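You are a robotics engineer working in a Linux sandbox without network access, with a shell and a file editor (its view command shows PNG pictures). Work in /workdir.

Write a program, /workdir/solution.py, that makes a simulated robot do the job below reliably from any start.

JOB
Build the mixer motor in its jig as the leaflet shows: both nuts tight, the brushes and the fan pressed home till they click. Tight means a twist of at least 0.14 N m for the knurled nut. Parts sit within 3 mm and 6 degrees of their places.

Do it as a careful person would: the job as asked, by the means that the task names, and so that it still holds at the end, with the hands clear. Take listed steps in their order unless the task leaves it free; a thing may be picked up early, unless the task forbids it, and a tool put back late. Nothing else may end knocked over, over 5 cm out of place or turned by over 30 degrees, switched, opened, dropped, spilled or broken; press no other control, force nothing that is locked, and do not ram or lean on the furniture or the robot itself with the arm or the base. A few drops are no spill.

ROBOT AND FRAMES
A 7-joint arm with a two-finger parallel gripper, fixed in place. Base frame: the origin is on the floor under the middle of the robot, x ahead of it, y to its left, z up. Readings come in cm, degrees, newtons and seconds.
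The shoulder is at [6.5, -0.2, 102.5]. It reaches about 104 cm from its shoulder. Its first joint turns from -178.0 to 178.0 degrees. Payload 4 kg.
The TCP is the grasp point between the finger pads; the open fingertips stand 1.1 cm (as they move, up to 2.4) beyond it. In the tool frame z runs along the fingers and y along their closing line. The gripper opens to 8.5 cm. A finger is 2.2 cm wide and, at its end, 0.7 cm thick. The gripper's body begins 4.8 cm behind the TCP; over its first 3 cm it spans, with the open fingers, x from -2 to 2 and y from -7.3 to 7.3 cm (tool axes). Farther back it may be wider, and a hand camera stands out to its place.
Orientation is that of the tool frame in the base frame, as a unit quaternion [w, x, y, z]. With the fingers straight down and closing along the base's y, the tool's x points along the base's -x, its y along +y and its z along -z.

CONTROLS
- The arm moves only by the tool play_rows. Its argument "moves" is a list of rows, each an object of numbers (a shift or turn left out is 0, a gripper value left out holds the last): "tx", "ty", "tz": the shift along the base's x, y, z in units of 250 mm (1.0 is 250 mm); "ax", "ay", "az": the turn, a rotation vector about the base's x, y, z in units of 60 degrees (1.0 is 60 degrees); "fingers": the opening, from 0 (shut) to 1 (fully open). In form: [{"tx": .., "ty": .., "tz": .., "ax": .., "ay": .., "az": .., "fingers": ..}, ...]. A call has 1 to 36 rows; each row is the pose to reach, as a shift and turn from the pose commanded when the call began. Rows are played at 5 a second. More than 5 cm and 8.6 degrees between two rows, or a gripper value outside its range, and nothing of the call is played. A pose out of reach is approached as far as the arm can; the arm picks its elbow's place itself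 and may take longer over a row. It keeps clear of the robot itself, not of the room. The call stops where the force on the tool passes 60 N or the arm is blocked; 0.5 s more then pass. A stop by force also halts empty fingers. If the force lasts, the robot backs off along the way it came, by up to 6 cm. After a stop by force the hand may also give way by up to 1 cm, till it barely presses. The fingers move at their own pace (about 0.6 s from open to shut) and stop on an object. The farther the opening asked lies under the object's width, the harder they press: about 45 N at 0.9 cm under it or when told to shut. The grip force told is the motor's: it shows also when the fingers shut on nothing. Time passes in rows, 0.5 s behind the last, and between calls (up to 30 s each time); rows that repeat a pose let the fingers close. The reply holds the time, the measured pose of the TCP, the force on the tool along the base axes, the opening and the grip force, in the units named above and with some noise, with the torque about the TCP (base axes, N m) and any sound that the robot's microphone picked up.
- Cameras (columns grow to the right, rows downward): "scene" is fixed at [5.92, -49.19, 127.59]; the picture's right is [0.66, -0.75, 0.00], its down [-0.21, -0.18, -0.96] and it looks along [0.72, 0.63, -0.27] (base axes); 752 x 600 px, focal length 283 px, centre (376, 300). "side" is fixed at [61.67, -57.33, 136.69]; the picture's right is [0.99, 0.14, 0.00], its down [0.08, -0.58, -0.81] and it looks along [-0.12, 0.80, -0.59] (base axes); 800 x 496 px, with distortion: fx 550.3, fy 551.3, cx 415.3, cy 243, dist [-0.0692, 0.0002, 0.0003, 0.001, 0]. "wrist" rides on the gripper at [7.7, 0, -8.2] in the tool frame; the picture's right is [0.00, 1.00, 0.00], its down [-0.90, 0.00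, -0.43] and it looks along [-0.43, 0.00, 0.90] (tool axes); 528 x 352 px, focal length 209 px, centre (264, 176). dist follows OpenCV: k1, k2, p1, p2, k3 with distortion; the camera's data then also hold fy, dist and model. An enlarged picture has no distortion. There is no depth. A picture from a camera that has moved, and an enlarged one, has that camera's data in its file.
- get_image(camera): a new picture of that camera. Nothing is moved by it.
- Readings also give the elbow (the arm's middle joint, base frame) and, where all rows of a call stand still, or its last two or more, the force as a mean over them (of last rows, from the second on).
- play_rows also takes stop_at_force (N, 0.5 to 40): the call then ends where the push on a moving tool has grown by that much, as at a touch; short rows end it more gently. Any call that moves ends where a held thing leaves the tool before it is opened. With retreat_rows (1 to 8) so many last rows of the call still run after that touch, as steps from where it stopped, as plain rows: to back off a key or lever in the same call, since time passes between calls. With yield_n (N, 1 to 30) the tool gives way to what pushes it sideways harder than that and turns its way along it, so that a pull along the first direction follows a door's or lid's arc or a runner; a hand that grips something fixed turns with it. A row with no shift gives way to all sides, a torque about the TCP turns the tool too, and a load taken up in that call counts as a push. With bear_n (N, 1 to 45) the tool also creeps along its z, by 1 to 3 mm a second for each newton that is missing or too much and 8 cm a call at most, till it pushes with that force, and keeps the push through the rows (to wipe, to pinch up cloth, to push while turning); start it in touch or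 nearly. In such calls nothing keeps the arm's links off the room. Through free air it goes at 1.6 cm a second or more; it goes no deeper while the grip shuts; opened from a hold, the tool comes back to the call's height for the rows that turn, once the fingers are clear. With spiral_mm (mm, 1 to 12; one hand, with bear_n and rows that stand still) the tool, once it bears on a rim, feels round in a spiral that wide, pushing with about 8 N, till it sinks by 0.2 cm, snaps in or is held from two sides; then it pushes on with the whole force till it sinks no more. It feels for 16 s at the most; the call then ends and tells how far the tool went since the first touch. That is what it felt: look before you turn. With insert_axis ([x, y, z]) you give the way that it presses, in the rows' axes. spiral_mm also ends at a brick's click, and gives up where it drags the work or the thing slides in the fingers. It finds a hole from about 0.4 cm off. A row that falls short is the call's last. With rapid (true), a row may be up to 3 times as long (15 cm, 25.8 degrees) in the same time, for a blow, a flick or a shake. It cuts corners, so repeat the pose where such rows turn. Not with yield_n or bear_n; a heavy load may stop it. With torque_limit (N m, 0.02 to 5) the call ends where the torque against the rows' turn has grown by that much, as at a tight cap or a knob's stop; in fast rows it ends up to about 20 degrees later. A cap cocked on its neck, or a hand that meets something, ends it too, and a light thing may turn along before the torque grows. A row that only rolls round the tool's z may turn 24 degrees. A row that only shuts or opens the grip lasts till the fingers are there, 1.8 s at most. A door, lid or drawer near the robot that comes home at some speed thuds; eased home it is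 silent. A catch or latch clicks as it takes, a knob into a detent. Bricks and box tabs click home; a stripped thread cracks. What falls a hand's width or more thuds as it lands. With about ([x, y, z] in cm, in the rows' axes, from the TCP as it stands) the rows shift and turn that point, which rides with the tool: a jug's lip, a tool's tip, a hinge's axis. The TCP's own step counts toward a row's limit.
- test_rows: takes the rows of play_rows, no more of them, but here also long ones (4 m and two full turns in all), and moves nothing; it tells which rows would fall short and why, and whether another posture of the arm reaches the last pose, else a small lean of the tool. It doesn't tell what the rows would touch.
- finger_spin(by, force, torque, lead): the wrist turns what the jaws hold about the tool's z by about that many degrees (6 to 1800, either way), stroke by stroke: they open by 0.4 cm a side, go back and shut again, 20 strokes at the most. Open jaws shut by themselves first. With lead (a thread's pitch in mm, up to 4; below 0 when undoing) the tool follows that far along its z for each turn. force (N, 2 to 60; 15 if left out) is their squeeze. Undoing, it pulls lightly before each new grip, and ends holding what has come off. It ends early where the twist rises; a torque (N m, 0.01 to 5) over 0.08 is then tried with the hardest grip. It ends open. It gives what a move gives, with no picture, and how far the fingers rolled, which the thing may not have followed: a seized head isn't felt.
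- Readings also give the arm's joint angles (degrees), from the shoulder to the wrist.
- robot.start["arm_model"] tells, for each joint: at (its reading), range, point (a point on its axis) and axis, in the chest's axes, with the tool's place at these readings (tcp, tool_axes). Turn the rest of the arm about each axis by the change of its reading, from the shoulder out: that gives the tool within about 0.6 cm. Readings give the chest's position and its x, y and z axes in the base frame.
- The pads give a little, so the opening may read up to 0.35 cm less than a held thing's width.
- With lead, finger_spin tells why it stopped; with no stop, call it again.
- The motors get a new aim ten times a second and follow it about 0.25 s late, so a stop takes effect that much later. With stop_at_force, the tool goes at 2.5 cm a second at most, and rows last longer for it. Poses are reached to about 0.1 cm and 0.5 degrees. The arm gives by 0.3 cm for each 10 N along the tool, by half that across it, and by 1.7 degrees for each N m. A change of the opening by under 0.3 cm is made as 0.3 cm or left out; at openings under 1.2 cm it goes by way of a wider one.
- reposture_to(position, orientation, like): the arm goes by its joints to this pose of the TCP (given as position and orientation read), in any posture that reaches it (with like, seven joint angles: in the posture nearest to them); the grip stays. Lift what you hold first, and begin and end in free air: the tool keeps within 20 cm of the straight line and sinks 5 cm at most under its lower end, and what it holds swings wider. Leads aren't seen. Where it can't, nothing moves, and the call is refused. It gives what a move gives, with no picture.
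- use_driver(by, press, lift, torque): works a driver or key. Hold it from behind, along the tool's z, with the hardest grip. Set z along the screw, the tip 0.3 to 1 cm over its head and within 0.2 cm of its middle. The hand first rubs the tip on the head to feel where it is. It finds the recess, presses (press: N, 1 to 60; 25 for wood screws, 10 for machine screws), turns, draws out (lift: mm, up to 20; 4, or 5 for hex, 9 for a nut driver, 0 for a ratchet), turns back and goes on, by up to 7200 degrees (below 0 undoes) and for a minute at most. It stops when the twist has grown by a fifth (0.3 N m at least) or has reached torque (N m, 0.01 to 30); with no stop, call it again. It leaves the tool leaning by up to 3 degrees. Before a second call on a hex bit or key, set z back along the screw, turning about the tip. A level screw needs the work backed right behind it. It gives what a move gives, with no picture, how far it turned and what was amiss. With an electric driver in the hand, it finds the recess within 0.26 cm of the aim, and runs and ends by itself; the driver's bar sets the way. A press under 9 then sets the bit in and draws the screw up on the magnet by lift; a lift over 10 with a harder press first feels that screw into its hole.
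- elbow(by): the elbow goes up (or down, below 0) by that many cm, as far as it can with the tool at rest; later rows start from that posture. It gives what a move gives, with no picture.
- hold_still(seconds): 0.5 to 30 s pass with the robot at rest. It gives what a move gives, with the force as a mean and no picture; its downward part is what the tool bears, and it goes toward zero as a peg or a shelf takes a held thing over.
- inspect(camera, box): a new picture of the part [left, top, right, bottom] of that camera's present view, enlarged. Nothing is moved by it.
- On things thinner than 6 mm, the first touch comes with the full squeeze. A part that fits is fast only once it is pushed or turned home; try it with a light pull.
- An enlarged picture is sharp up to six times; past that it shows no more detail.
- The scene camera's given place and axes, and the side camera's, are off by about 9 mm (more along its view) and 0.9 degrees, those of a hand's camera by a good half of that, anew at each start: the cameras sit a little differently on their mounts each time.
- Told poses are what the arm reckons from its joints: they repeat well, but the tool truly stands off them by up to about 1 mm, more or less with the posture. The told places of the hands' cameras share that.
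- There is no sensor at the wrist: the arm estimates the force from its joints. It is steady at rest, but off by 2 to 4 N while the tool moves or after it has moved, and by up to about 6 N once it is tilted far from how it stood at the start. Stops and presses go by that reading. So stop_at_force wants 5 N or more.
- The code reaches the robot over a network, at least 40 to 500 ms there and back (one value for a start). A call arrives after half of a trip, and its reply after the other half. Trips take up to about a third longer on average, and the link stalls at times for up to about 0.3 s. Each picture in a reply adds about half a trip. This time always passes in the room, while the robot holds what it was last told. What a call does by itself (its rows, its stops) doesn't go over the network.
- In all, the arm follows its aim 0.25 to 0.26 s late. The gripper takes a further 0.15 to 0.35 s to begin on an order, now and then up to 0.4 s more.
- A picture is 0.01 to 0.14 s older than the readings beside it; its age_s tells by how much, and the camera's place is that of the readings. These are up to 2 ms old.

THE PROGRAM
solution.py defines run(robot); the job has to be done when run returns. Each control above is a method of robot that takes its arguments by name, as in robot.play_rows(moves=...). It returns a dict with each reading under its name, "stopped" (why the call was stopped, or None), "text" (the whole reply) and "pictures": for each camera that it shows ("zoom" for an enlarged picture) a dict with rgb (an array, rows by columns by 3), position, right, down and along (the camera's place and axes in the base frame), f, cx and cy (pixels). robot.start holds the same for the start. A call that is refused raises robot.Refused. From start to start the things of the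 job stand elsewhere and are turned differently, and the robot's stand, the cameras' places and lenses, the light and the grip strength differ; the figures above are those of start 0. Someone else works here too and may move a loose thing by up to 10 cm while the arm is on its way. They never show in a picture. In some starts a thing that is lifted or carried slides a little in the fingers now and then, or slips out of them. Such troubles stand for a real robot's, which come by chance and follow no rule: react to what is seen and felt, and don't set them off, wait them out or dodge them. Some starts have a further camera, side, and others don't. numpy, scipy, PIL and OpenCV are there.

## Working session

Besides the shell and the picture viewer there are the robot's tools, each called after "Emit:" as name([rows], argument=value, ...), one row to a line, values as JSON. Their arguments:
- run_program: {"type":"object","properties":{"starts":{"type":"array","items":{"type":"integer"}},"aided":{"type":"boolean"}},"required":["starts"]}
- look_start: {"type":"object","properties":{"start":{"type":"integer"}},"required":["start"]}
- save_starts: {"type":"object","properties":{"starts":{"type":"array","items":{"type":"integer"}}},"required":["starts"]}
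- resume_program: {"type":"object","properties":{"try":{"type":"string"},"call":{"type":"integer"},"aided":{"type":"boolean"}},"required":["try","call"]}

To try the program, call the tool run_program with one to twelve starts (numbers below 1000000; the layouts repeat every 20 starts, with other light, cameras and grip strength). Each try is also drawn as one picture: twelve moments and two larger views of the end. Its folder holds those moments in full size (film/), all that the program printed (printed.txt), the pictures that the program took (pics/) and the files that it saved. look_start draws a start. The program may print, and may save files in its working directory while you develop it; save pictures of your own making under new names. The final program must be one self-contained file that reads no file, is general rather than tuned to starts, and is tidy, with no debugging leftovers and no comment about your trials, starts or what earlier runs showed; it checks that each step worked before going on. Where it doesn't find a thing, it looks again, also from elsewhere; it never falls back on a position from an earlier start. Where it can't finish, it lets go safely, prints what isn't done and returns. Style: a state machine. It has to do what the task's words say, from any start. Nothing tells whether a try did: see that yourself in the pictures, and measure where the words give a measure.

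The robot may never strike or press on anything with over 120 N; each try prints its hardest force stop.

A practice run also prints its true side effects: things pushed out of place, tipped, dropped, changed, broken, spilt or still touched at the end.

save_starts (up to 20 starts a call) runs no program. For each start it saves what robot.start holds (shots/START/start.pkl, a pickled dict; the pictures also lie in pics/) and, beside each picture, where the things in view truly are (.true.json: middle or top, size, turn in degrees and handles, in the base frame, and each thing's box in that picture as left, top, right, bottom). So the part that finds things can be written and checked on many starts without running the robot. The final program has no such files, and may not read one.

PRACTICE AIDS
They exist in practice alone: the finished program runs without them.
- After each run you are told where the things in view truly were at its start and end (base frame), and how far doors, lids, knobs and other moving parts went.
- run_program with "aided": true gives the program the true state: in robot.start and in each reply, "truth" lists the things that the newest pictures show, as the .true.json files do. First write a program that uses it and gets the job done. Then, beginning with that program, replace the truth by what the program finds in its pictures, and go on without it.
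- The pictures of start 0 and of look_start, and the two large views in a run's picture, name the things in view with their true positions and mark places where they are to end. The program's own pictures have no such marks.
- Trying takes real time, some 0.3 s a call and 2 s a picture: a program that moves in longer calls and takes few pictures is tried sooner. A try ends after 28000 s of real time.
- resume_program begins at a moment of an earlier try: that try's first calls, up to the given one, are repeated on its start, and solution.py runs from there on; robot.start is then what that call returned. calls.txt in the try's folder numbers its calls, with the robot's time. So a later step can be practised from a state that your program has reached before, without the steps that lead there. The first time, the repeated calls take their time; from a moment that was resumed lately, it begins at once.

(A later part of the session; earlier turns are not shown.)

```bash
cd /workdir && sed -n 331,700p src/80_job.py; cat src/90_run.py
```

```text
        sights = []
        for thing in [self.jig] + self.done:
            if kinds is None or thing.kind in kinds:
                near = thing.solid.within(lambda p, q=carry(inv(thing.pose), point): np.linalg.norm(p - q, axis=1) < reach)
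                sights.append((view, near, lambda x, at=thing.pose: moved(x) @ at, self.bench.screens(point, thing)))
        x, share = align(sights, (0.1, 0.1, 0.04, 0.05, 0.05, 0.3), 0.35)
        note("anchor", x=x, share=share, show=([view], [(s[1], s[2](x)) for s in sights]))
        return moved(x)

    def backed_off(self):
        """The tool's pose with the part drawn straight back to where it is aimed from."""
        return pose(-self.way * max(0.0, self.step.lead + self.step.hover - self.shortfall())) @ self.arm.tool

    def heed_slide(self, least):
        if self.check_hold(least=least) or self.unsure:
            self.arm.go(self.backed_off(), 0.5)
            raise Trouble(f"the {self.step.kind} has slid in the fingers", "bring")

    def aim(self):
        """Look at the part and its place together, and line them up."""
        arm, step = self.arm, self.step
        self.heed_slide(0)
        entry = carry(self.frame @ self.placing.home, (0, 0, 0)) - self.way * step.lead
        around = entry + step.guide[0] * np.array([(a, b, 0) for a in (-0.6, 0.6) for b in (-0.6, 0.6)] + [(0, 0, -0.8)])
        self.bias = self.anchor(arm.look_at(around, 0.5), entry, *step.guide)
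        self.line_up()
        if step.kind == "brush":
            return "plug"
        self.heed_slide(1)
        return "insert"

    def line_up(self):
        """Creep up to the entry, correcting as the part comes on."""
        arm, step = self.arm, self.step
        for gap in (0.9, 0.5, 0.35, 0.25, 0.2, 0.2):
            arm.go(self.goal(step.lead + gap), 0.4 if gap > 0.6 else 0.2)
            off = carry(arm.tool @ inv(self.hold), (0, 0, 0)) - carry(self.goal(step.lead + gap) @ inv(self.hold), (0, 0, 0))
            if gap < 0.4 and np.linalg.norm(np.cross(off, self.way)) < 0.04:
                break
        note("aimed", gap=gap, off=off)

    def feed(self, end):
        """Go on, slowly at first, until the part is this far short of home. Returns whether it got there."""
        first = max(end, self.shortfall() - 0.9)
        return self.edge_on(self.goal(first), 0.1) and (first == end or self.edge_on(self.goal(end), 0.3))

    def insert(self):
        """Feed the part in. Where it is held up, see whether it has slid, and try a little to each side."""
        arm, step, drop = self.arm, self.step, self.placing.drop
        tries, centre, deepest = 0, self.bias, self.shortfall()
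        side, enough = unit(np.cross(self.way, self.frame[:3, 0])), max(drop, step.tight) + 0.25
        while not self.feed(drop if drop > 0.4 else -0.4) and self.shortfall() > enough:
            slid = self.check_hold(least=1)
            short = self.shortfall()
            note("held up", short=short, force=arm.force, tries=tries)
            if tries == len(PECKS) or slid and farthest(self.held.solid, arm.tool @ inv(self.hold), self.goal(short) @ inv(self.hold)) > 0.8:
                raise Trouble(f"the {step.title} does not go in")
            if short < enough:
                break
            if short < deepest - 0.6:
                tries, centre, deepest = 0, self.bias, short
            arm.go(pose(-self.way * 0.4) @ arm.tool, 0.2)
            radius, angle = PECKS[tries]
            self.bias, tries = pose(turn(self.way, angle) @ side * radius * (not slid)) @ centre, tries + 1
            arm.go(self.goal(short + 0.3), 0.1)
        note("inserted", short=self.shortfall(), force=arm.force, off=arm.tool[:3, 3] - self.goal(0)[:3, 3])
        if step.kind == "bearing":
            self.press(self.goal(0), 12, 0.3 if step.title == "lower bearing" else None)
        if step.kind == "fan":
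            self.press(self.goal(0), 46)
        if step.kind in ("bearing", "nut"):
            self.let_go()
            return MENDS[step.kind]
        return "release"

    def press(self, home, most, slack=None):
        """Push toward this pose of the tool, on its line, till a click is heard or the force is `most`; then ease off.

        With `slack`, a stop that near to the pose will do; held up farther off, the tool feels round in a small circle.
        Returns how far short of the pose it stopped.
        """
        arm, way, side = self.arm, self.way, unit(np.cross(self.way, self.frame[:3, 0]))
        arm.aim, start, rest = arm.tool, arm.tool, arm.force
        offsets, offset, gain, stride = iter(CIRCLES), np.zeros(3), 0.0, 0.0
        for _ in range(70):
            error = home[:3, 3] + offset - arm.tool[:3, 3]
            ahead, pushing = error @ way, (rest - arm.force) @ way
            note("push", short=ahead, off=error - way * ahead, force=arm.force, sound=arm.heard)
            if "snap" in arm.heard or ahead < -0.45 or slack and ahead < slack and gain < 0.03 and pushing > 20:
                break
            if pushing > most - 1.5:
                radius, angle = next(offsets, (None, None))
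                if slack is None or ahead < slack or radius is None:
                    break
                error = error - offset
                offset = turn(way, angle) @ side * radius
                error = error + offset
            stride = np.clip((most - pushing) / 24, -0.1, 0.55 if gain > 0.6 * stride > 0 and ahead > 1.1 else 0.25)
            before = arm.tool[:3, 3]
            if not arm.push(way * stride + 0.8 * (error - way * ahead), 0.2):
                break
            gain = (arm.tool[:3, 3] - before) @ way
        eased_off = pose(way * ((arm.tool[:3, 3] - start[:3, 3]) @ way) + offset) @ start
        arm.play(arm.line(arm.aim, eased_off, 0.4), base=arm.aim)
        return ahead

    def seat(self):
        """Press a bearing, or a fan that has not clicked, home with the fingertips; a cocked bearing also at its rim."""
        arm, thing, short = self.arm, self.part, max(self.shortfall(), 0.0)
        opening = 1.1 if self.step.title == "upper bearing" else 0.5
        rotation = (self.home @ self.chosen[1].hold)[:3, :3]
        edge = -1.1 if rotation[2, 0] > 0.2 else 0
        goal = pose(carry(self.home, (0, 0, thing.solid.high[2])) - rotation @ (edge, 0, tip_reach(opening)), rotation)
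        if self.mends:
            self.travel(shift(z=short + 3) @ goal, opening)
        else:
            arm.go(shift(z=1.3) @ arm.tool, 0.4)
            arm.set_fingers(opening)
        for aside in (0,) if not edge else (0.65, -0.65, 0) if self.mends else (0, 0.65, -0.65, 0):
            spot = pose(unit(rotation[:, 0] * (1, 1, 0)) * aside) @ goal
            arm.go(shift(z=short + 0.5) @ spot, 0.3)
            arm.go(shift(z=short + 0.3) @ spot, 0.1)
            arm.go(shift(z=-0.2) @ spot, 0.1, stop_at_force=6)
            left = self.press(spot, 46 if self.mends or not edge else 36, 0.07 if thing.kind == "bearing" and not aside else None)
            note("seated", aside=aside, left=left)
            if left < 0.08 and not aside:
                break
            arm.go(shift(z=0.6) @ arm.tool, 0.3)
        arm.go(shift(z=4) @ arm.tool, 0.8)
        return "verify"

    def screw(self):
        """Take a nut that sits on its stud squarely, and turn it down tight."""
        arm, grasp = self.arm, self.chosen[1]
        tool = pose(-self.way * max(self.shortfall(), 0.0)) @ self.home @ grasp.hold
        if self.mends:
            self.travel(shift(z=3) @ tool, open_wide(grasp.grip))
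        if apart(arm.tool, tool) > 0.08 or between(arm.tool[:3, 2], tool[:3, 2]) > 1.5:
            self.edge_on(tool, 0.2)
        for _ in range(4):
            arm.read(arm.robot.finger_spin(by=900, force=15, torque=0.25, lead=1.0))
            note("spun", width=arm.opening, left=(arm.tool[:3, 3] - (self.home @ grasp.hold)[:3, 3]), text=arm.stopped)
            if arm.stopped:
                break
        self.fast, arm.aim = "torque asked for" in (arm.stopped or ""), arm.tool
        arm.go(shift(z=4) @ arm.tool, 0.8)
        return "verify"

    def give(self):
        """How far the top of the motor has given way to the part."""
        top = self.done[7]
        view = self.arm.look_at(top.skin[::10], 1.0)
        shifts = np.arange(-0.6, 1.2, 0.04)
        scores = sweep(top.solid, self.bias @ top.pose, shifts[:, None] * self.way, [view], 0.08, self.bench.screens(top.centre, top))
        note("give", shift=shifts[scores.argmax()], score=scores.max(), show=([view], [(top.solid, pose(shifts[scores.argmax()] * self.way) @ self.bias @ top.pose)]))
        return shifts[scores.argmax()]

    def plug(self):
        """Slide a brush part way into its holder. A miss is seen, not felt: the motor tips that easily."""
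        arm, step, centre = self.arm, self.step, self.bias
        across = np.cross(Z, self.way)
        for aside, up in BRUSH_TRIES:
            if aside or up:
                self.bias = pose(across * aside + Z * up) @ centre
                self.line_up()
            arm.push(self.way * (self.shortfall() - step.lead + 0.55), 0.09)
            if self.shortfall() + self.give() < step.lead - 0.22:
                break
            arm.push(-self.way * 0.85, 0.15)
            if self.give() < -0.15:
                break
        else:
            raise Trouble("the brush finds no way in")
        for reach in (0.15, 0.25, 0.35):
            arm.push(self.way * (self.shortfall() - 0.8), 0.09)
            if self.shortfall() + self.give() < 0.97:
                break
            wiggle = [pose(d * reach * k) @ arm.aim for d in (Z, across, Z) for k in (0.5, 1, 0.5, 0, -0.5, -1, -0.5, 0)]
            arm.play(wiggle, base=arm.aim)
        short = self.shortfall()
        self.let_go()
        self.part.pose = pose(-self.way * short) @ self.frame @ self.placing.home
        arm.go(shift(z=4) @ arm.tool, 0.5)
        return "pinch"

    def pinch(self):
        """Squeeze a brush home: one finger on its cap, the other behind the upper bracket."""
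        arm, brush, top = self.arm, self.part, self.done[7]
        home = self.frame @ self.placing.home
        width = 6.76
        poses = [home @ shift(3.2) @ spin(Z, -12 * side) @ pose((-1.41, -2.15 * side, 0.4), tool_down(yaw))
                 for side in (1, -1) for yaw in (90, -90)]
        tips = min(poses, key=lambda tool: strain(arm, tool @ shift(z=-2)))
        self.travel(tips @ shift(z=-7.5), FULL_OPEN)
        view = arm.look_at(np.vstack([top.skin[::10], brush.skin[::10]]), 0.8)
        bias = self.anchor(view, top.centre, 6.0, ("upper bracket",))
        shorts, screens = np.arange(-0.1, 1.5, 0.04), self.bench.screens(brush.centre, brush)
        found = []
        for sag in (0, 3, 6, 9, 12):
            placed = bias @ home @ shift(1.2, 0, 0.7) @ spin(Y, -sag) @ shift(-1.2, 0, -0.7)
            scores = sweep(brush.solid, placed, -shorts[:, None] * self.way, [view], 0.08, screens)
            found.append((scores.max(), shorts[scores.argmax()], 2.9 * math.tan(math.radians(sag)), placed))
        score, short, sag, placed = max(found, key=lambda f: f[0])
        note("brush stands", short=short, sag=sag, score=[f[0] for f in found], show=([view], [(brush.solid, pose(-self.way * short) @ placed)]))

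        def hand(left, opening, rise):
            """The pose with the outer finger on the cap of a brush that is `left` short of home."""
            return pose(Z * rise - self.way * (left + (width - opening) / 2)) @ bias @ tips @ shift(z=-tip_reach(opening))

        start = hand((short + FULL_OPEN - width) / 2, FULL_OPEN, -sag / 2)
        arm.go(shift(z=2.4) @ start, 0.6)
        arm.go(shift(z=2.0) @ start, 0.2)
        arm.go(start, 0.2, stop_at_force=7)
        note("pinch stopped", when=arm.stopped, off=arm.tool[:3, 3] - start[:3, 3], force=arm.force)
        if sag > 0.2:
            arm.go(hand(short - 0.2, FULL_OPEN, -sag / 2), 0.1)
            arm.go(hand(short - 0.45, FULL_OPEN, sag / 2), 0.08)
            short -= 0.3
        last = -1.1
        for left in np.arange(short + 0.1, -1.2, -0.36):
            opening = width + max(left, 0)
            arm.play([hand(max(left, 0), opening, sag / 2)] * 2, width + left, base=arm.aim)
            note("push", left=left, width=arm.opening, force=arm.force, torque=arm.torque, sound=arm.heard)
            if left < last:
                break
            if "snap" in arm.heard:
                last = max(last, min(left, -0.1))
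        arm.play([hand(0.8, FULL_OPEN, sag / 2)], FULL_OPEN, base=arm.aim)
        arm.go(shift(z=5) @ arm.tool, 0.6)
        return "verify"

    def release(self):
        self.let_go()
        self.arm.go(shift(z=4) @ self.arm.tool, 0.8)
        return "verify"

    # -- checking a step

    def motor_views(self, margin):
        """Two views of the part, each set right by the parts that are in place."""
        views = self.views_of(self.part, margin)
        for view in views:
            view.tool = inv(self.anchor(view, self.part.pose[:3, 3])) @ view.tool
        return views

    def standing(self, placed):
        """How far a part in this pose is short of home, and whether it is on its way there: in line and not tilted."""
        home, middle = self.frame @ self.placing.home, self.part.solid.middle
        offset = carry(home, middle) - carry(placed, middle)
        upright = between(placed[:3, 2], home[:3, 2]) < (14 if self.part.kind in MENDS else 5)
        return float(offset @ self.way), upright and np.linalg.norm(np.cross(offset, self.way)) < 0.4

    def verify(self):
        """See that the part sits in its place, and has clicked or is tight if it should be."""
        thing = self.part
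        thing.pose = self.frame @ self.placing.home
        views, screens = self.motor_views(2.0), self.bench.screens(thing.centre, thing)
        placed, share = refine(thing.solid, thing.pose, views, (0.1, 0.1, 0.2, 3, 3, 2), 0.4, screens)
        note("verified", thing, placed, share, views, local=(inv(self.frame) @ placed)[:3, 3], tilt=between(placed[:3, 2], Z))
        short, in_line = self.standing(placed)
        if thing.kind == "bearing":
            self.fast = short < 0.06 and between(placed[:3, 2], Z) < 4
        self.fast = self.fast or thing.kind in ("brush", "fan") and "snap" in self.arm.heard
        if share < (0.3 if self.mends else 0.38) or short > 0.24 or not in_line:
            raise Trouble(f"the {self.step.title} is not in its place", "trace")
        if not self.fast and self.mends < 3:
            self.mends += 1
            raise Trouble(f"the {self.step.title} is not fast", MENDS[thing.kind])
        if not self.fast:
            self.flaws.append(f"the {self.step.title} is not fast")
        thing.pose = refine(thing.solid, thing.pose, views, (0.1, 0.1, 0.002, 0.02, 0.02, 1), 0.3, screens)[0]
        thing.fitted = True
        self.done.append(thing)
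        self.troubles, self.searches = 0, 1
        return "choose"

    def trace(self):
        """Look for the part all along its way into the motor, and choose how to go on from there."""
        thing, lead, home = self.part, self.step.lead, self.frame @ self.placing.home
        thing.pose = pose(-self.way * lead / 2) @ home
        views, screens = self.motor_views(2.5 + lead / 2), self.bench.screens(thing.centre, thing)
        guesses = [nudged(home, np.r_[-self.way * short, turn(Z, yaw) @ X * tilt], thing.solid.middle)
                   for short in np.arange(0, lead + 1.1, 1.0) for tilt, yaw in [(0, 0)] + [(8, yaw) for yaw in range(0, 360, 90)]]
        tried = sorted((search(thing.solid, guess, views, 0.75, 0.15, (0,), 0.6, screens) for guess in guesses), key=lambda pair: -pair[1])
        placed, share = max((refine(thing.solid, guess, views, (0.3, 0.3, 0.3, 6, 6, 5), 0.3, screens) for guess, _ in tried[:4]),
                            key=lambda pair: pair[1])
        note("traced", thing, placed, share, views, standing=self.standing(placed))
        if share < 0.36:
            self.bench.things.remove(thing)
            return "survey"
        thing.pose, thing.shifts, self.mends = placed, 0, self.mends + 1
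        short, in_line = self.standing(placed)
        if in_line and short < 0.2:
            return "verify"
        return MENDS[thing.kind] if in_line and thing.kind in MENDS and short < lead - 0.1 else "choose"


def run(robot):
    job, state = Job(robot), "survey"
    while state:
        state = job.advance(state)
    for flaw in job.flaws:
        print(f"Not done: {flaw}.")
    left = [step.title for step in STEPS[len(job.done):]]
    if left:
        print(f"Not done: {', '.join(left)}. Stopped because {job.reason}.")
```

```bash
cd /workdir && for d in runs/0[3-5]*; do case $d in runs/055*) continue;; esac; if [ -f $d/log.txt ]; then grep -B6 "LOST" $d/log.txt | grep "LOST\|in hand\|closed\|grasp" | sed "s|^|$(basename $d) |" | cut -c1-200; fi; done | head -90
```

```text
044_start35 [238] in hand bearing share 0.85 at [31.77 38.75 75.74] moved [ 0.25 -0.06 -0.03] rot [-0.66  0.58 -0.33] by=0.04 slid=[-0.05 -0.    0.01] turn=[ 0.    0.63 -0.  ]
044_start35 [243] in hand bearing share 0.85 at [31.61 38.85 75.75] moved [-0.14  0.08 -0.02] rot [-0.14  0.55 -0.05] by=0.03 slid=[-0.04  0.    0.  ] turn=[ 0.    0.59 -0.  ]
044_start35 [245] LOST width=1.08 asked=1.20 at=[32.1  39.34 79.11] text=stopped in row 2: the held thing left the tool; the commanded pose is now the measured one heard=[]
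045_start30 [315] closed width=2.37 want=2.38 force=[-0.8  3.1 -0.4] err=[-0.04 -0.07 -0.01]
045_start30 [316] in hand armature share 0.48 at [29.67 55.68 73.71] moved [-0.    0.04 -0.03] rot [0.15 0.05 0.04] by=0.10 slid=[ 0.03  0.08 -0.  ] turn=[-0.02  0.17  0.  ]
045_start30 [318] in hand armature share 0.57 at [29.66 55.65 77.61] moved [-0.01 -0.03  3.86] rot [-1.06 -0.46  0.09] by=0.26 slid=[-0.02 -0.03  0.06] turn=[-0.  -0.9 -0. ]
045_start30 [319] LOST width=1.36 asked=1.38 at=[31.32 54.89 78.36] text=stopped in row 8: the held thing left the tool; the commanded pose is now the measured one heard=[]
045_start30 [539] in hand bearing share 0.77 at [55.18 23.8  73.67] moved [ 0.   -0.03 -0.04] rot [-0.05  0.02  0.06] by=0.02 slid=[-0.    0.02  0.  ] turn=[-0.    0.01  0.  ]
045_start30 [541] in hand bearing share 0.74 at [55.14 23.75 77.66] moved [-0.07 -0.03  3.95] rot [-0.   -0.02  0.07] by=0.02 slid=[-0.01  0.    0.01] turn=[ 0.   0.1 -0. ]
045_start30 [542] LOST width=1.15 asked=1.20 at=[54.24 25.1  96.65] text=stopped in row 11: the held thing left the tool; the commanded pose is now the measured one heard=['thud']
045_start34 [621] in hand nut share 0.67 at [16.13 50.2  76.81] moved [0.01 0.03 4.04] rot [ 0.07 -0.15  0.01] by=0.01 slid=[-0.01  0.    0.01] turn=[-0.07  0.07  0.  ]
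045_start34 [622] LOST width=0.91 asked=0.90 at=[16.15 50.19 92.99] text=stopped in row 7: the held thing left the tool; the commanded pose is now the measured one heard=['thud']
045_start35 [86] in hand lower bracket share 0.55 at [28.03 64.1  82.56] moved [-0.1  -0.04  2.25] rot [-0.12  0.01  0.57] by=1.75 slid=[-0.01 -0.01  1.74] turn=[ 0.03 -0.02 -0.65]
045_start35 [87] in hand lower bracket share 0.57 at [28.03 64.1  82.53] moved [-0.1  -0.03  2.22] rot [-0.17  0.03  0.62] by=0.02 slid=[-0.01  0.   -0.01] turn=[ 0.07 -0.   -0.06]
045_start35 [88] LOST width=0.00 asked=0.00 at=[27.62 55.48 95.79] text=stopped in row 10: the held thing left the tool; the commanded pose is now the measured one heard=[]
045_start43 [567] grasp kind=brush staging=False pitch=0 hold=[-1.35  0.    2.69] polar=[34.71 63.86 74.71 -0.   -0.    6.11]
045_start43 [569] pre-grasp brush share 0.60 at [59.52 37.2  72.71] moved [-0.   -0.03 -0.  ] rot [-0.01 -0.03 -0.29] 
045_start43 [571] closed width=1.40 want=1.40 force=[0.9 0.8 0.1] err=[-0.02  0.   -0.01]
045_start43 [572] in hand brush share 0.54 at [59.49 37.2  72.7 ] moved [-0.03 -0.01 -0.01] rot [-0.1  -0.09  0.  ] by=0.02 slid=[-0.01 -0.02 -0.  ] turn=[-0.04  0.01 -0.04]
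045_start43 [573] LOST width=0.43 asked=0.40 at=[58.51 36.31 78.75] text=stopped in row 6: the held thing left the tool; the commanded pose is now the measured one heard=[]
050_start38 [120] grasp kind=bearing staging=False pitch=35 hold=[-0.42 -0.45  2.89] polar=[ 30.04  53.02  76.26   9.16 -33.78  15.17]
050_start38 [122] pre-grasp bearing share 0.67 at [52.35 26.99 73.71] moved [ 0.02  0.01 -0.01] rot [ 0.01 -0.01  0.  ] 
050_start38 [124] closed width=2.20 want=2.20 force=[-0.2 -1.4  4.8] err=[-0.06 -0.03  0.05]
050_start38 [125] in hand bearing share 0.81 at [52.34 27.01 73.69] moved [-0.01  0.02 -0.03] rot [ 0.07 -0.04  0.01] by=0.04 slid=[-0.03 -0.01 -0.02] turn=[-0.01  0.02 -0.  ]
050_start38 [126] LOST width=1.16 asked=1.20 at=[51.87 26.52 77.5 ] text=stopped in row 3: the held thing left the tool; the commanded pose is now the measured one heard=[]
052_start107 [259] closed width=5.54 want=5.50 force=[-1.  -0.9 -1.4] err=[-0.05  0.02  0.06]
052_start107 [260] in hand field coil share 0.48 at [32.96 61.15 75.53] moved [-0.    0.01 -0.01] rot [ 0.22 -0.04  0.07] by=0.06 slid=[0.01 0.03 0.01] turn=[-0.2   0.11 -0.06]
052_start107 [262] in hand field coil share 0.65 at [33.01 61.15 79.5 ] moved [ 0.04 -0.01  3.97] rot [-0.2   0.23  0.23] by=0.07 slid=[-0.03 -0.01  0.03] turn=[ 0.29  0.04 -0.2 ]
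052_start107 [263] LOST width=4.52 asked=4.50 at=[32.99 61.19 89.63] text=stopped in row 5: the held thing left the tool; the commanded pose is now the measured one heard=[]
052_start114 [264] in hand armature share 0.35 at [31.81 66.01 73.72] moved [ 0.03 -0.06 -0.02] rot [0.05 0.11 0.01] by=0.11 slid=[-0.04  0.1  -0.  ] turn=[-0.    0.05  0.  ]
052_start114 [266] in hand armature share 0.46 at [31.86 66.1  77.75] moved [0.   0.04 4.01] rot [-1.4  -0.15  0.05] by=0.30 slid=[-0.   -0.    0.06] turn=[ 0.04 -1.63  0.  ]
052_start114 [267] LOST width=1.35 asked=1.38 at=[18.09 65.25 78.13] text=stopped in row 13: the held thing left the tool; the commanded pose is now the measured one heard=[]
054_start200 [606] in hand brush share 0.58 at [62.36 -4.54 72.72] moved [ 0.01 -0.02  0.01] rot [-0.27  0.23 -0.04] by=0.04 slid=[ 0.04 -0.01  0.  ] turn=[-0.04 -0.03 -0.04]
054_start200 [608] in hand brush share 0.60 at [62.31 -4.55 76.7 ] moved [-0.07 -0.07  3.99] rot [-0.07 -0.41 -0.24] by=0.09 slid=[-0.03  0.    0.08] turn=[-0.02  0.62  0.15]
054_start200 [609] LOST width=0.32 asked=0.40 at=[60.82 11.5  87.99] text=stopped in row 20: the held thing left the tool; the commanded pose is now the measured one heard=['thud']
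054_start205 [251] closed width=2.32 want=2.38 force=[ 1.1  0.7 -0.5] err=[-0.01 -0.03 -0.08]
054_start205 [252] in hand armature share 0.44 at [25.29 64.72 73.76] moved [0.03 0.06 0.04] rot [-0.17 -0.2  -0.01] by=0.07 slid=[ 0.03  0.06 -0.  ] turn=[ 0.   -0.13  0.  ]
054_start205 [254] in hand armature share 0.51 at [25.26 64.72 77.81] moved [-0.01  0.02  4.08] rot [-0.21 -0.23 -0.02] by=0.11 slid=[ 0.   -0.01 -0.02] turn=[ 0.   -0.42  0.  ]
054_start205 [255] LOST width=1.37 asked=1.38 at=[37.56 57.09 77.68] text=stopped in row 20: the held thing left the tool; the commanded pose is now the measured one heard=[]
054_start205 [497] in hand nut share 0.81 at [60.45 44.06 72.72] moved [-0.04 -0.03 -0.02] rot [-0.13  0.07  0.02] by=0.06 slid=[-0.05  0.04 -0.  ] turn=[0.03 0.03 0.  ]
054_start205 [499] in hand nut share 0.77 at [60.48 44.05 76.6 ] moved [ 0.03 -0.02  3.86] rot [-0.13 -0.05  0.04] by=0.01 slid=[-0.01  0.    0.  ] turn=[ 0.02  0.15 -0.  ]
054_start205 [500] LOST width=0.85 asked=0.90 at=[59.37 43.14 91.65] text=stopped in row 7: the held thing left the tool; the commanded pose is now the measured one heard=['thud']
054_start205 [629] in hand nut share 0.80 at [59.9  11.48 72.74] moved [ 0.02 -0.03 -0.  ] rot [-0.13  0.01 -0.03] by=0.04 slid=[-0.01  0.04  0.  ] turn=[0.04 0.03 0.  ]
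054_start205 [631] in hand nut share 0.79 at [59.81 11.47 76.76] moved [-0.06 -0.03  4.02] rot [-0.12 -0.05 -0.05] by=0.01 slid=[-0.01  0.    0.  ] turn=[ 0.03  0.11 -0.  ]
054_start205 [632] LOST width=0.95 asked=0.90 at=[47.94 32.17 98.33] text=stopped in row 22: the held thing left the tool; the commanded pose is now the measured one heard=['thud']
054_start209 [124] in hand bearing share 0.72 at [57.16 35.25 73.69] moved [ 0.05  0.01 -0.02] rot [-0.22  0.09  0.04] by=0.11 slid=[0.08 0.02 0.07] turn=[ 0. -0. -0.]
054_start209 [126] in hand bearing share 0.75 at [57.15 35.21 77.73] moved [-0.06 -0.07  4.02] rot [ 0.48 -0.95  0.03] by=0.03 slid=[-0.04 -0.   -0.01] turn=[-0.01  1.21  0.  ]
054_start209 [127] LOST width=1.20 asked=1.20 at=[51.52 40.03 95.09] text=stopped in row 13: the held thing left the tool; the commanded pose is now the measured one heard=['thud']
054_start209 [322] pre-grasp armature share 0.41 at [42.71 78.7  73.76] moved [-0.03 -0.   -0.01] rot [ 0.    0.   -0.08] 
054_start209 [325] closed width=2.36 want=2.38 force=[-1.2  1.2  0.2] err=[0.05 0.03 0.01]
054_start209 [326] in hand armature share 0.45 at [42.78 78.75 73.68] moved [ 0.06  0.05 -0.08] rot [ 1.38 -2.66 -0.39] by=0.28 slid=[0.03 0.12 0.17] turn=[ 3.07  0.99 -0.54]
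054_start209 [327] LOST width=1.36 asked=1.38 at=[39.75 80.47 79.58] text=stopped in row 6: the held thing left the tool; the commanded pose is now the measured one heard=[]
054_start209 [599] grasp kind=armature staging=True pitch=120 hold=[-1.58  1.24 -0.62] polar=[ 58.93  91.77  75.19   6.54 -51.83  70.63]
054_start209 [601] pre-grasp armature share 0.43 at [50.37 87.71 73.75] moved [ 0.02  0.01 -0.01] rot [-0.13 -0.07 -0.13] 
054_start209 [606] closed width=0.80 want=0.78 force=[-0.6 -1.4  2.6] err=[-0.01  0.02  0.08]
054_start209 [607] in hand armature share 0.44 at [50.45 87.86 73.7 ] moved [ 0.08  0.15 -0.05] rot [-0.23 -0.24 -0.32] by=0.22 slid=[0.08 0.06 0.12] turn=[-0.1  -0.35  0.  ]
054_start209 [608] LOST width=0.00 asked=0.00 at=[53.31 78.54 79.04] text=stopped in row 6: the held thing left the tool; the commanded pose is now the measured one heard=[]
```

```bash
cd /workdir && cat dev/harness.py | head -120; cat lg tr
```

```text
# ======== development harness
import pickle, sys, types, time, traceback, os
LOG = {'n': 0, 'file': None, 'robot': None, 'truth': {}}
def fmt(v):
    if isinstance(v, (np.ndarray, list, tuple)) and len(v) and not isinstance(v[0], str): return np.array2string(np.asarray(v, float), precision=2, suppress_small=True).replace('\n', '')
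    return f'{v:.2f}' if isinstance(v, float) else str(v)
def log(*a):
    with open('log.txt', 'a') as f: print(f"[{LOG['robot'].calls}]", *a, file=f)
def note(what, thing=None, placed=None, share=None, views=(), show=None, when=True, **kw):
    s = what
    if not when: return
    if what == 'stock': return stock(kw['job'], [t for t in kw['job'].bench.things if t.kind in KINDS and not hasattr(t, 'logged')])
    if thing is not None:
        s += f' {thing.kind} share {share:.2f} at {fmt(carry(placed, thing.solid.middle))} moved {fmt(carry(placed, thing.solid.middle) - thing.centre)} rot {fmt(rotvec(placed @ inv(thing.pose)))}'
        show = (views, [(thing.solid, placed)])
        if what in ('verified', 'located', 'traced') and 'truth' in LOG['robot'].start:
            LOG['robot'].hold_still(seconds=0.5)
            T = [t for t in LOG['truth'].values() if NAMES.get(t['name']) == thing.kind]
            if T: t = min(T, key=lambda t: math.dist(t['centre'], carry(placed, thing.solid.middle))); s += f" TRUE {t['centre']} tilt {t['tilt']}"
    elif share is not None: kw['share'] = share
    if show:
        ims = []
        for v in show[0]:
            im = np.ascontiguousarray(v.rgb.copy())
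            for solid, at in show[1]:
                job = LOG['job']
                others = job.bench.screens(at[:3, 3], thing) if job.bench else []
                others = [(a, b) for a, b in others if not (a.prisms is solid.prisms and apart(b, at) < 1)]
                e = v.visible(solid, at, others)
                for u, w in v.project(carry(at, e[:, :3])): cv2.circle(im, (int(u * 16), int(w * 16)), 12, (0, 255, 0), -1, cv2.LINE_AA, 4)
            ims.append(im)
        name = f"n{LOG['robot'].calls:04d}_{what.replace(' ', '')}.jpg"
        cv2.imwrite(name, np.hstack(ims)[..., ::-1], [cv2.IMWRITE_JPEG_QUALITY, 85])
    if what == 'push' and LOG.get('watch'):
        LOG['truth'].clear(); LOG['robot'].hold_still(seconds=0.5); kw['T'] = str([true(k) for k in LOG['watch']])
    if what in ('census', 'free fit'): return
    log(s, ' '.join(f'{k}={fmt(v)}' for k, v in kw.items()))
class Counting:
    def __init__(self, robot, calls=0): self._r, self.calls, self.start, self.Refused = robot, calls, robot.start, robot.Refused
    def __getattr__(self, name):
        f = getattr(self._r, name)
        def call(**kw):
            r = f(**kw); self.calls += 1
            if r.get('stopped') and 'stop_at_force' not in kw: log('STOP', name, r['stopped'])
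            if 'heard' in r['text']: log('HEARD', heard(r['text']))
            if 'joint angles' in r and (abs(r['joint angles'][4]) > 150 or abs(r['joint angles'][2]) > 95): log('JOINTS', r['joint angles'])
            if r.get('stopped') and 'stop_at_force' in kw and 'changed by as much' not in r['stopped']: log('STOP', r['stopped'])
            olds = list(LOG['truth'])
            for t in r.get('truth', []) or []:
                old = [k for k in olds if k[0] == t['name']]; job = LOG.get('job')
                if len(old) < sum(u['name'] == t['name'] for u in r['truth']) or len(old) < (KINDS[NAMES[t['name']]].count if NAMES.get(t['name']) in KINDS else 1): old = []
                if job and job.bench and old and min(math.dist(k[1], t['centre']) for k in old) > 0.6 and not (job.held and job.held.kind == NAMES.get(t['name'])) and math.dist(t['centre'][:2], job.jig.centre[:2]) > 6:
                    log('MOVED', t['name'], t['centre'], t['tilt'], 'from', min((k[1] for k in old), key=lambda c: math.dist(c, t['centre'])), 'tcp', r.get('position'))
                for k in [k for k in LOG['truth'] if k[0] == t['name'] and math.dist(k[1], t['centre']) < 1]: del LOG['truth'][k]
                LOG['truth'][t['name'], tuple(t['centre'])] = t
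            return r
        return call
def heard(text): return [l for l in text.split('\n') if any(k in l for k in ('sound', 'click', 'thud', 'heard'))]
def stock(job, new):
    T = truth_census(job)
    for a in new: a.logged = True
    def err(a): return min([np.linalg.norm(a.centre - t.centre) for t in T if t.kind == a.kind] or [99])
    log('stock', ' '.join(f'{a.kind[:4]}{err(a):.1f}' for a in new), 'missing', job.missing())
def surveyed(job): job.arm.read(job.arm.robot.hold_still(seconds=0.5))
NAMES = {"lower bracket": "lower bracket", "sealed bearing": "bearing", "mixer armature": "armature", "air baffle": "air baffle", "field coil": "field coil", "upper bracket": "upper bracket", "spacer sleeve": "sleeve", "knurled nut": "nut", "carbon brush": "brush", "cooling fan": "fan", "drilled block": "block", "parts board": "board", "leaflet": "leaflet"}
def from_truth(t):
    kind = NAMES.get(t['name'])
    if not kind: return None
    R = turn(Z, t['yaw']); c = np.array(t['centre'], float)
    if kind == 'leaflet': return Thing(kind, pose(np.r_[c[:2], 72] - R @ Y * 9.65, R @ turn(X, 62.5)))
    if kind == 'brush': R = turn(Z, t['yaw'] + 90)
    elif t['tilt'] > 5: R = R @ turn(X, t['tilt'])
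    return Thing(kind, pose(c - R @ SOLIDS[kind].middle, R))
def truth_census(job): return [x for x in map(from_truth, LOG['truth'].values()) if x]
if 'census' not in globals(): census = truth_census
def load_chart(U, d):
    c = Chart.__new__(Chart); c.views, o = U(open(d + '/chart.pkl', 'rb')).load(); c.open = [p.astype(np.float32) for p in o]; c.ground = [hue_map(v, 'table', 'wood') for v in c.views]
    return c
class P(pickle.Pickler):
    def persistent_id(self, o):
        if isinstance(o, Counting): return 'robot'
        if isinstance(o, Chart):
            if not os.path.exists('chart.pkl'):
                with open('chart.pkl', 'wb') as f: P(f).dump((o.views, [p.astype(np.float16) for p in o.open]))
            return 'chart'
        if isinstance(o, type) and o.__name__ in globals() and globals()[o.__name__] is o and o.__module__ == Thing.__module__: return 'class ' + o.__name__
        if isinstance(o, Solid) : return 'solid ' + [k for k, v in SOLIDS.items() if v.prisms is o.prisms][0]
class U(pickle.Unpickler):
    def persistent_load(self, i):
        if i == 'chart': return load_chart(U, '/workdir/runs/' + os.path.dirname(RESUME.split()[0]))
        return LOG['robot'] if i == 'robot' else globals()[i[6:]] if i.startswith('class') else SOLIDS[i[6:]]
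View.__getstate__ = lambda self: {**self.__dict__, 'blurred': {}, 'fields': {}}
def run(robot):
    LOG['robot'] = r = Counting(robot)
    if RESUME:
        global STOP
        job, state, r.calls = min((U(open('/workdir/runs/' + f, 'rb')).load() for f in RESUME.split()), key=lambda s: math.dist(s[0].arm.tool[:3, 3], robot.start['position']))
        if isinstance(STOP, int): STOP = (len(job.done) + STOP, 'choose')
        state = FROM_STATE or state
        for k, v in dict(reason=None, entering=False, fast=True, mends=0, unsure=False, shares=[0.4], origin=None, first_chart=None).items(): job.__dict__.setdefault(k, v)
        job.arm.__dict__.setdefault('gripping', job.held is not None)
        for t in (job.bench.things if job.bench else []): t.__dict__.setdefault('misses', 0); t.__dict__.setdefault('doubted', False)
    else: job, state = Job(r), 'survey'
    LOG['job'] = job; t0 = time.time()
    try:
        if 'hook' in globals(): state = hook(job, state)
        while state:
            log('==', state, STEPS[min(len(job.done), 13)].title, f't={time.time() - t0:.0f}')
            with open(f's{r.calls:04d}_{len(job.done)}_{state}.pkl', 'wb') as f: P(f).dump((job, state, r.calls))
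            if STOP and (len(job.done), state) == STOP: break
            state = job.advance(state) if hasattr(job, 'advance') else getattr(job, state)()
    except Exception:
        log(traceback.format_exc()[-900:])
    print('done', len(job.done), state, job.reason)
def side(job, point, name, half=3.0, cam='side'):
    p = pickle.load(open(f'/workdir/shots/{START}/start.pkl', 'rb'))['pictures'][cam]
    q = carry(inv(camera_pose(p)), point); u, v = q[:2] / q[2] * p['f'] + (p['cx'], p['cy']); h = max(half * p['f'] / q[2], 40)
    z = LOG['robot'].inspect(camera=cam, box=[int(u - 1.6 * h), int(v - h), int(u + 1.6 * h), int(v + h)])['pictures']['zoom']
#!/bin/bash
# lg run start from to [grep -v pattern] [width]
d=/workdir/runs/$1_start$2
awk -v a=${3:-0} -v b=${4:-99999} '{ if (match($0,/^\[[0-9]+\]/)) n=substr($0,2,RLENGTH-2)+0; if (n>=a && n<=b) print }' $d/log.txt | grep -v "changed by as much" | grep -v "${5:-^$}" | grep -v '^\[[0-9]*\] == \(pick\|bring\|insert\|release\|verify\|plan\)' | sed 's/  */ /g; s/\[ /[/g; s/ \]/]/g' | cut -c1-${6:-170}
#!/bin/bash
# tr run : troubles of all starts
for d in /workdir/runs/$1_start*; do echo "--- ${d##*start}: $(tail -1 $d/printed.txt | cut -c1-150)"; grep -h "TROUBLE\|MOVED\|LOST\|STOP\|JOINTS\|thud\|Error\|SLID\|REPOST" $d/log.txt | grep -v "changed by as much\|torque asked\|^.[0-9]. REPOST\|unsure=False\|has slid in the\|STOP.*left the tool" | cut -c1-${3:-130} | awk '!/JOINTS/ || n++<1' | head -${2:-8}; done
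```

```bash
cd /workdir && ./lg 055 220 1144 1607 "in hand\|HEARD\|hand fit" 150 | head -50; echo ......; ./lg 055 220 481 954 "in hand\|HEARD\|hand fit" 150 | head -50
```

```text
[1144] RESULT sleeve ok troubles 1 searches 2 
[1144] == choose upper bracket t=1477
[1150] located upper bracket share 0.46 at [41.6 28.56 73.67] moved [-0.01 0.11 -0.01] rot [0. 0. 2.2] TRUE [41.6, 28.5, 73.7] tilt 0 flat=True
[1150] grasp kind=upper bracket staging=False pitch=20 hold=[1.09 -0. 3.1] polar=[40.09 45.5 75.02 -19.87 -2.23 -83.59]
[1153] pre-grasp upper bracket share 0.60 at [41.64 28.46 73.62] moved [0.04 -0.1 -0.05] rot [0.01 -0.07 -0.09] 
[1158] closed width=6.40 want=6.40 force=[0. 1.5 -0.7] err=[-0.01 0.06 0.02]
[1162] DROP upper bracket [47.66 25.43 90.6]
[1163] LIES [([41.6, 28.5, 73.7], 0)]
[1163] TROUBLE in bring: dropped 
[1163] == slipped upper bracket t=1501
[1164] == trace upper bracket t=1502
[1164] == survey upper bracket t=1502
[1217] == take_stock upper bracket t=1530
[1217] stock uppe33.3 missing []
[1217] == choose upper bracket t=1543
[1225] located upper bracket share 0.17 at [74.64 33.97 73.67] moved [0.23 -0.07 0.] rot [-0. -0. -5.03] TRUE [41.6, 28.5, 73.7] tilt 0 flat=True
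[1225] TROUBLE in choose: the upper bracket is not where it was seen 
[1225] == survey upper bracket t=1568
[1274] == take_stock upper bracket t=1594
[1274] stock uppe32.1 missing []
[1274] == choose upper bracket t=1612
[1281] located upper bracket share 0.18 at [74.65 27.49 73.67] moved [1.04 0.85 0.4] rot [0. -0. -2.85] TRUE [41.6, 28.5, 73.7] tilt 0 flat=True
[1281] TROUBLE in choose: the upper bracket is not where it was seen 
[1281] == survey upper bracket t=1636
[1336] == take_stock upper bracket t=1666
[1336] stock uppe48.1 missing []
[1336] == choose upper bracket t=1676
[1341] located upper bracket share 0.07 at [86.98 4.48 74.55] moved [2.57 -2.16 0.71] rot [-27.07 7. 61.9] TRUE [41.6, 28.5, 73.7] tilt 0 flat=False
[1341] TROUBLE in choose: the upper bracket is not where it was seen 
[1341] == survey upper bracket t=1692
[1392] == take_stock upper bracket t=1720
[1392] stock missing ['upper bracket']
[1392] == choose upper bracket t=1731
[1392] == survey upper bracket t=1731
[1449] == take_stock upper bracket t=1764
[1449] stock missing ['upper bracket']
[1449] == choose upper bracket t=1773
[1449] == survey upper bracket t=1773
[1502] == take_stock upper bracket t=1806
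[1502] stock missing ['upper bracket']
[1502] == choose upper bracket t=1816
[1502] == survey upper bracket t=1816
[1551] == take_stock upper bracket t=1847
[1551] stock missing ['upper bracket']
[1551] == choose upper bracket t=1859
[1551] == survey upper bracket t=1859
[1606] == take_stock upper bracket t=1889
[1606] stock missing ['upper bracket']
[1606] == choose upper bracket t=1903
[1606] == leave upper bracket t=1903
......
[481] RESULT field coil ok troubles 1 searches 2 
[481] == choose armature t=782
[487] located armature share 0.44 at [45.33 65.78 73.7] moved [0.13 -0.07 0.01] rot [3.17 -1.74 -0.33] TRUE [45.2, 65.8, 73.8] tilt 90 flat=True
[487] grasp kind=armature staging=True pitch=-100 hold=[-1.41 -0.28 7.5] polar=[60.13 76.23 75.09 -9.86 -15.01 89.64]
[489] pre-grasp armature share 0.58 at [45.3 65.8 73.67] moved [-0.03 0.03 -0.03] rot [0.07 0.14 0.04] 
[494] closed width=3.60 want=3.57 force=[1.7 0.4 0.1] err=[0.03 0.09 0.01]
[496] == set_down armature t=877
[497] set down back=False at=[67.98 -16.38 75.21] polar=[-14.81 64.11 75.21 -9.97 0.77 85.57]
[506] == choose armature t=908
[512] located armature share 0.47 at [67.36 -17.55 73.73] moved [-0.11 0.03 0.04] rot [1.27 2.71 0.12] TRUE [67.4, -17.5, 73.8] tilt 90 flat=True
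[512] grasp kind=armature staging=False pitch=50 hold=[-0.95 -0.22 13.32] polar=[-19.99 63.72 74.71 40. 0.52 -89.26]
[514] pre-grasp armature share 0.66 at [67.38 -17.48 73.72] moved [0.03 0.08 -0.01] rot [0.08 -0.03 0.02] 
[517] closed width=2.38 want=2.38 force=[2.8 1.9 -0.7] err=[0.02 -0.02 -0.]
[521] DROP armature [49.19 24.73 98.49]
[522] LIES [([45.2, 65.9, 73.8], 90), ([45.2, 65.8, 77.8], 90), ([73.0, 3.0, 80.7], 91), ([67.6, -17.5, 76.8], 90), ([67.4, -17.5, 73.8], 90), ([67.3,
[522] TROUBLE in bring: dropped 
[522] == slipped armature t=928
[523] == trace armature t=929
[523] == survey armature t=929
[576] == take_stock armature t=961
[576] stock missing ['armature']
[576] == choose armature t=971
[576] == survey armature t=971
[625] == take_stock armature t=1001
[625] stock arma16.3 missing []
[625] == choose armature t=1013
[633] located armature share 0.11 at [82.85 5.82 72.55] moved [-4.17 -1.13 -0.73] rot [0.19 -0.05 161.14] TRUE [73.0, 3.0, 80.7] tilt 91 flat=False
[633] TROUBLE in choose: the armature is not where it was seen 
[633] == survey armature t=1033
[688] == take_stock armature t=1063
[688] stock missing ['armature']
[688] == choose armature t=1083
[688] == survey armature t=1083
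[739] == take_stock armature t=1115
[739] stock missing ['armature']
[739] == choose armature t=1123
[739] == survey armature t=1123
[796] == take_stock armature t=1158
[796] stock missing ['armature']
[796] == choose armature t=1167
[796] == survey armature t=1167
[849] == take_stock armature t=1199
[849] stock missing ['armature']
[849] == choose armature t=1208
[849] == survey armature t=1208
[898] == take_stock armature t=1238
[898] stock missing ['armature']
[898] == choose armature t=1249
[898] == survey armature t=1249
[953] == take_stock armature t=1281
```

```bash
cd /workdir && ls runs/055_start220 | grep -v "^[ns][0-9]" ; ls runs/055_start220/film; ls runs/055_start220/pics | head -5; ls runs/055_start220/pics | wc -l; du -sh runs; df -h /workdir | tail -1; sed -n 120,200p dev/harness.py; cat dev/tools.py
```

```text
calls.txt
chart.pkl
film
film.png
log.txt
pics
printed.txt
solution.py
00_0s.png
01_48s.png
02_152s.png
03_285s.png
04_468s.png
05_748s.png
06_1147s.png
07_1413s.png
08_1742s.png
09_2142s.png
10_2772s.png
11_3293s.png
000_scene.json
000_scene.png
000_side.json
000_side.png
000_wrist.json
1960
18G	runs
/dev/vda        252G   19G   63G  24% /
    z = LOG['robot'].inspect(camera=cam, box=[int(u - 1.6 * h), int(v - h), int(u + 1.6 * h), int(v + h)])['pictures']['zoom']
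    cv2.imwrite(name + '.jpg', z['rgb'][..., ::-1])
def true(kind): return [(t['centre'], t['tilt']) for t in LOG['truth'].values() if NAMES.get(t['name']) == kind]
START = 0
import sys, pickle, glob, json
sys.path.insert(0,'/workdir/dev')
_src=''.join(open(f).read() for f in sorted(glob.glob('/workdir/src/*.py')))
exec(compile(_src,'all_src','exec'),globals())
np.set_printoptions(precision=3,suppress=True,linewidth=200)
M0=pose([7.557,-0.03,-8.234],np.array([[0,1,0],[-0.90265,0,-0.43037],[-0.43037,0,0.90265]]).T)
class E:
    mount=M0.copy(); doubt=0.6
def campose(z):
    return pose(z['position'],Rotation.from_matrix(np.column_stack([z['right'],z['down'],z['along']])).as_matrix())
def mkview(z,eye=E): return View(z,campose(z)@inv(M0),z.get('w',8.5),eye)
def rectify(v,frame,half,res=0.02,grid=1.0):
    hx,hy=half
    xs=np.arange(-hx,hx,res); ys=np.arange(hy,-hy,-res)
    P=np.stack(np.meshgrid(xs,ys,[0.]),-1)[:,:,0]
    px=v.project(carry(frame,P)).astype(np.float32)
    im=cv2.remap(v.rgb,px[...,0],px[...,1],cv2.INTER_CUBIC)
    if grid:
        o=im.copy()
        for g in np.arange(-20,20,grid):
            c=(255,0,0) if abs(g)<1e-6 else (0,255,0)
            cv2.line(o,(int(round((g+hx)/res)),0),(int(round((g+hx)/res)),5000),c,1); cv2.line(o,(0,int(round((hy-g)/res))),(5000,int(round((hy-g)/res))),c,1)
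        im=cv2.addWeighted(im,0.7,o,0.3,0)
    return im
def overlay(v,items,sc=1.0,others=(),crop=False):
    im=cv2.resize(v.rgb,None,fx=sc,fy=sc,interpolation=cv2.INTER_CUBIC)
    for solid,at in items:
        e=v.visible(solid,at,others)
        for u,w in (v.project(carry(at,e[:,:3]))+0.5)*sc-0.5:
            cv2.circle(im,(int(u*16),int(w*16)),10,(0,255,0),-1,cv2.LINE_AA,4)
    return im
def sheet(ims,cols,out='/tmp/m1.png'):
    h=max(i.shape[0] for i in ims); w=max(i.shape[1] for i in ims)
    ims=[np.pad(i,((0,h-i.shape[0]),(0,w-i.shape[1]),(0,0))) for i in ims]
    while len(ims)%cols: ims.append(np.zeros_like(ims[0]))
    cv2.imwrite(out,np.vstack([np.hstack(ims[i:i+cols]) for i in range(0,len(ims),cols)])[...,::-1])
def loop_report(solid,pairs,spread=0.04):
    """per rim: outward and height correction from (view,pose) pairs"""
    for k,prism in enumerate(solid.prisms):
        for t,z in ((0,prism.z0),(1,prism.z1)):
            p,n=prism.outline(0.02); tree=cKDTree(np.c_[p+n*prism.flare*t,np.full(len(p),z)])
            trs=[]
            for v,at in pairs:
                e=v.visible(solid,at); d,i=tree.query(e[:,:3]); m=(d<0.015)&(abs(e[:,5])<0.1)
                if m.sum()<5: continue
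                e=e[m]; nn=np.c_[n[i[m]],np.zeros(m.sum())]
                tc=inv(v.camera)@at; tr=Trace(v,e,tc,0.2)
                J=[]
                for dd in (nn,np.tile(Z,(len(nn),1))):
                    J.append(((v.pixels(carry(tc,e[:,:3]+1e-3*dd))-tr.origin)*tr.normal).sum(1)/1e-3)
                trs.append((tr,np.stack(J,1)))
            if not trs: continue
            x=np.zeros(2)
            for sp in (spread,spread,spread,spread*.6,spread*.6,0.015,0.015,0.015):
                A=np.eye(2)*0.3; b=-0.3*x; W=[]
                for tr,J in trs:
                    g,w=tr.match(J@x,sp); Jc=J/tr.scale; A=A+Jc.T@(Jc*w[:,None]); b=b+Jc.T@(g*w); W.append(w)
                x=x+np.linalg.solve(A,b)
            W=np.concatenate(W); size=2*(prism.half+prism.flare*t)
            if W.mean()>0.15: print(f'  {k} {"cut" if prism.cut else "add"} at {prism.at} size {size} -> {size+2*x[0]}  z {z:.2f} -> {z+x[1]:.3f}  n={len(W)} w={W.mean():.2f}')
def load_state(path):
    class U(pickle.Unpickler):
        def persistent_load(self, i):
            if i == 'chart': return load_chart(U, os.path.dirname(path))
            return None if i == 'robot' else globals()[i[6:]] if i.startswith('class') else SOLIDS[i[6:]]
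    path=path if path.startswith('/') else '/workdir/runs/'+path
    job=U(open(path,'rb')).load()[0]; job.__dict__.setdefault('first_chart',None)
    for t in job.bench.things if job.bench else (): t.__dict__.setdefault('doubted',False)
    return job
import os
def load_chart(U, d):
    c = Chart.__new__(Chart); c.views, o = U(open(d + '/chart.pkl', 'rb')).load(); c.open = [p.astype(np.float32) for p in o]; c.ground = [hue_map(v, 'table', 'wood') for v in c.views]
    return c
NAMES = {"lower bracket": "lower bracket", "sealed bearing": "bearing", "mixer armature": "armature", "air baffle": "air baffle", "field coil": "field coil", "upper bracket": "upper bracket", "spacer sleeve": "sleeve", "knurled nut": "nut", "carbon brush": "brush", "cooling fan": "fan", "drilled block": "block", "parts board": "board", "leaflet": "leaflet"}
def note(*a,**k): pass
def from_truth(t):
    kind = NAMES.get(t['name'])
    if not kind: return None
    R = turn(Z, t['yaw']); c = np.array(t['centre'], float)
    if kind == 'leaflet': return Thing(kind, pose(np.r_[c[:2], 72] - R @ Y * 9.65, R @ turn(X, 62.5)))
    if kind == 'brush': R = turn(Z, t['yaw'] + 90)
    elif t['tilt'] > 5: R = R @ turn(X, t['tilt'])
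    th=Thing(kind, pose(c - R @ SOLIDS[kind].middle, R)); th.tilt=t['tilt']
    return th
def load_data(path):
    d=pickle.load(open(path+'/data.pkl','rb')); eye=Eye(d['told']); eye.mount=d['mount']; eye.doubt=0.25
    def mk(z): return View(dict(z,rgb=cv2.imdecode(z['png'],1)),z['tool'],z['w'],eye)
    d['eye']=eye; d['survey']=[mk(z) for z in d['survey']]; d['mk']=mk
    d['things']=[x for x in map(from_truth,d.get('truth2',d['truth'])) if x]
    return d
```

```bash
cd /workdir && python - <<'E'
from PIL import Image
ims=[]
for s in (220,221,223,228,231,236):
    im=Image.open(f'runs/055_start{s}/film.png'); print(im.size)
im=Image.open('runs/055_start220/film.png'); im.save('/tmp/m1.png')
E
```

```text
(1280, 1000)
(1280, 1000)
(1280, 1000)
(1280, 1000)
(1280, 1000)
(1280, 1000)
```

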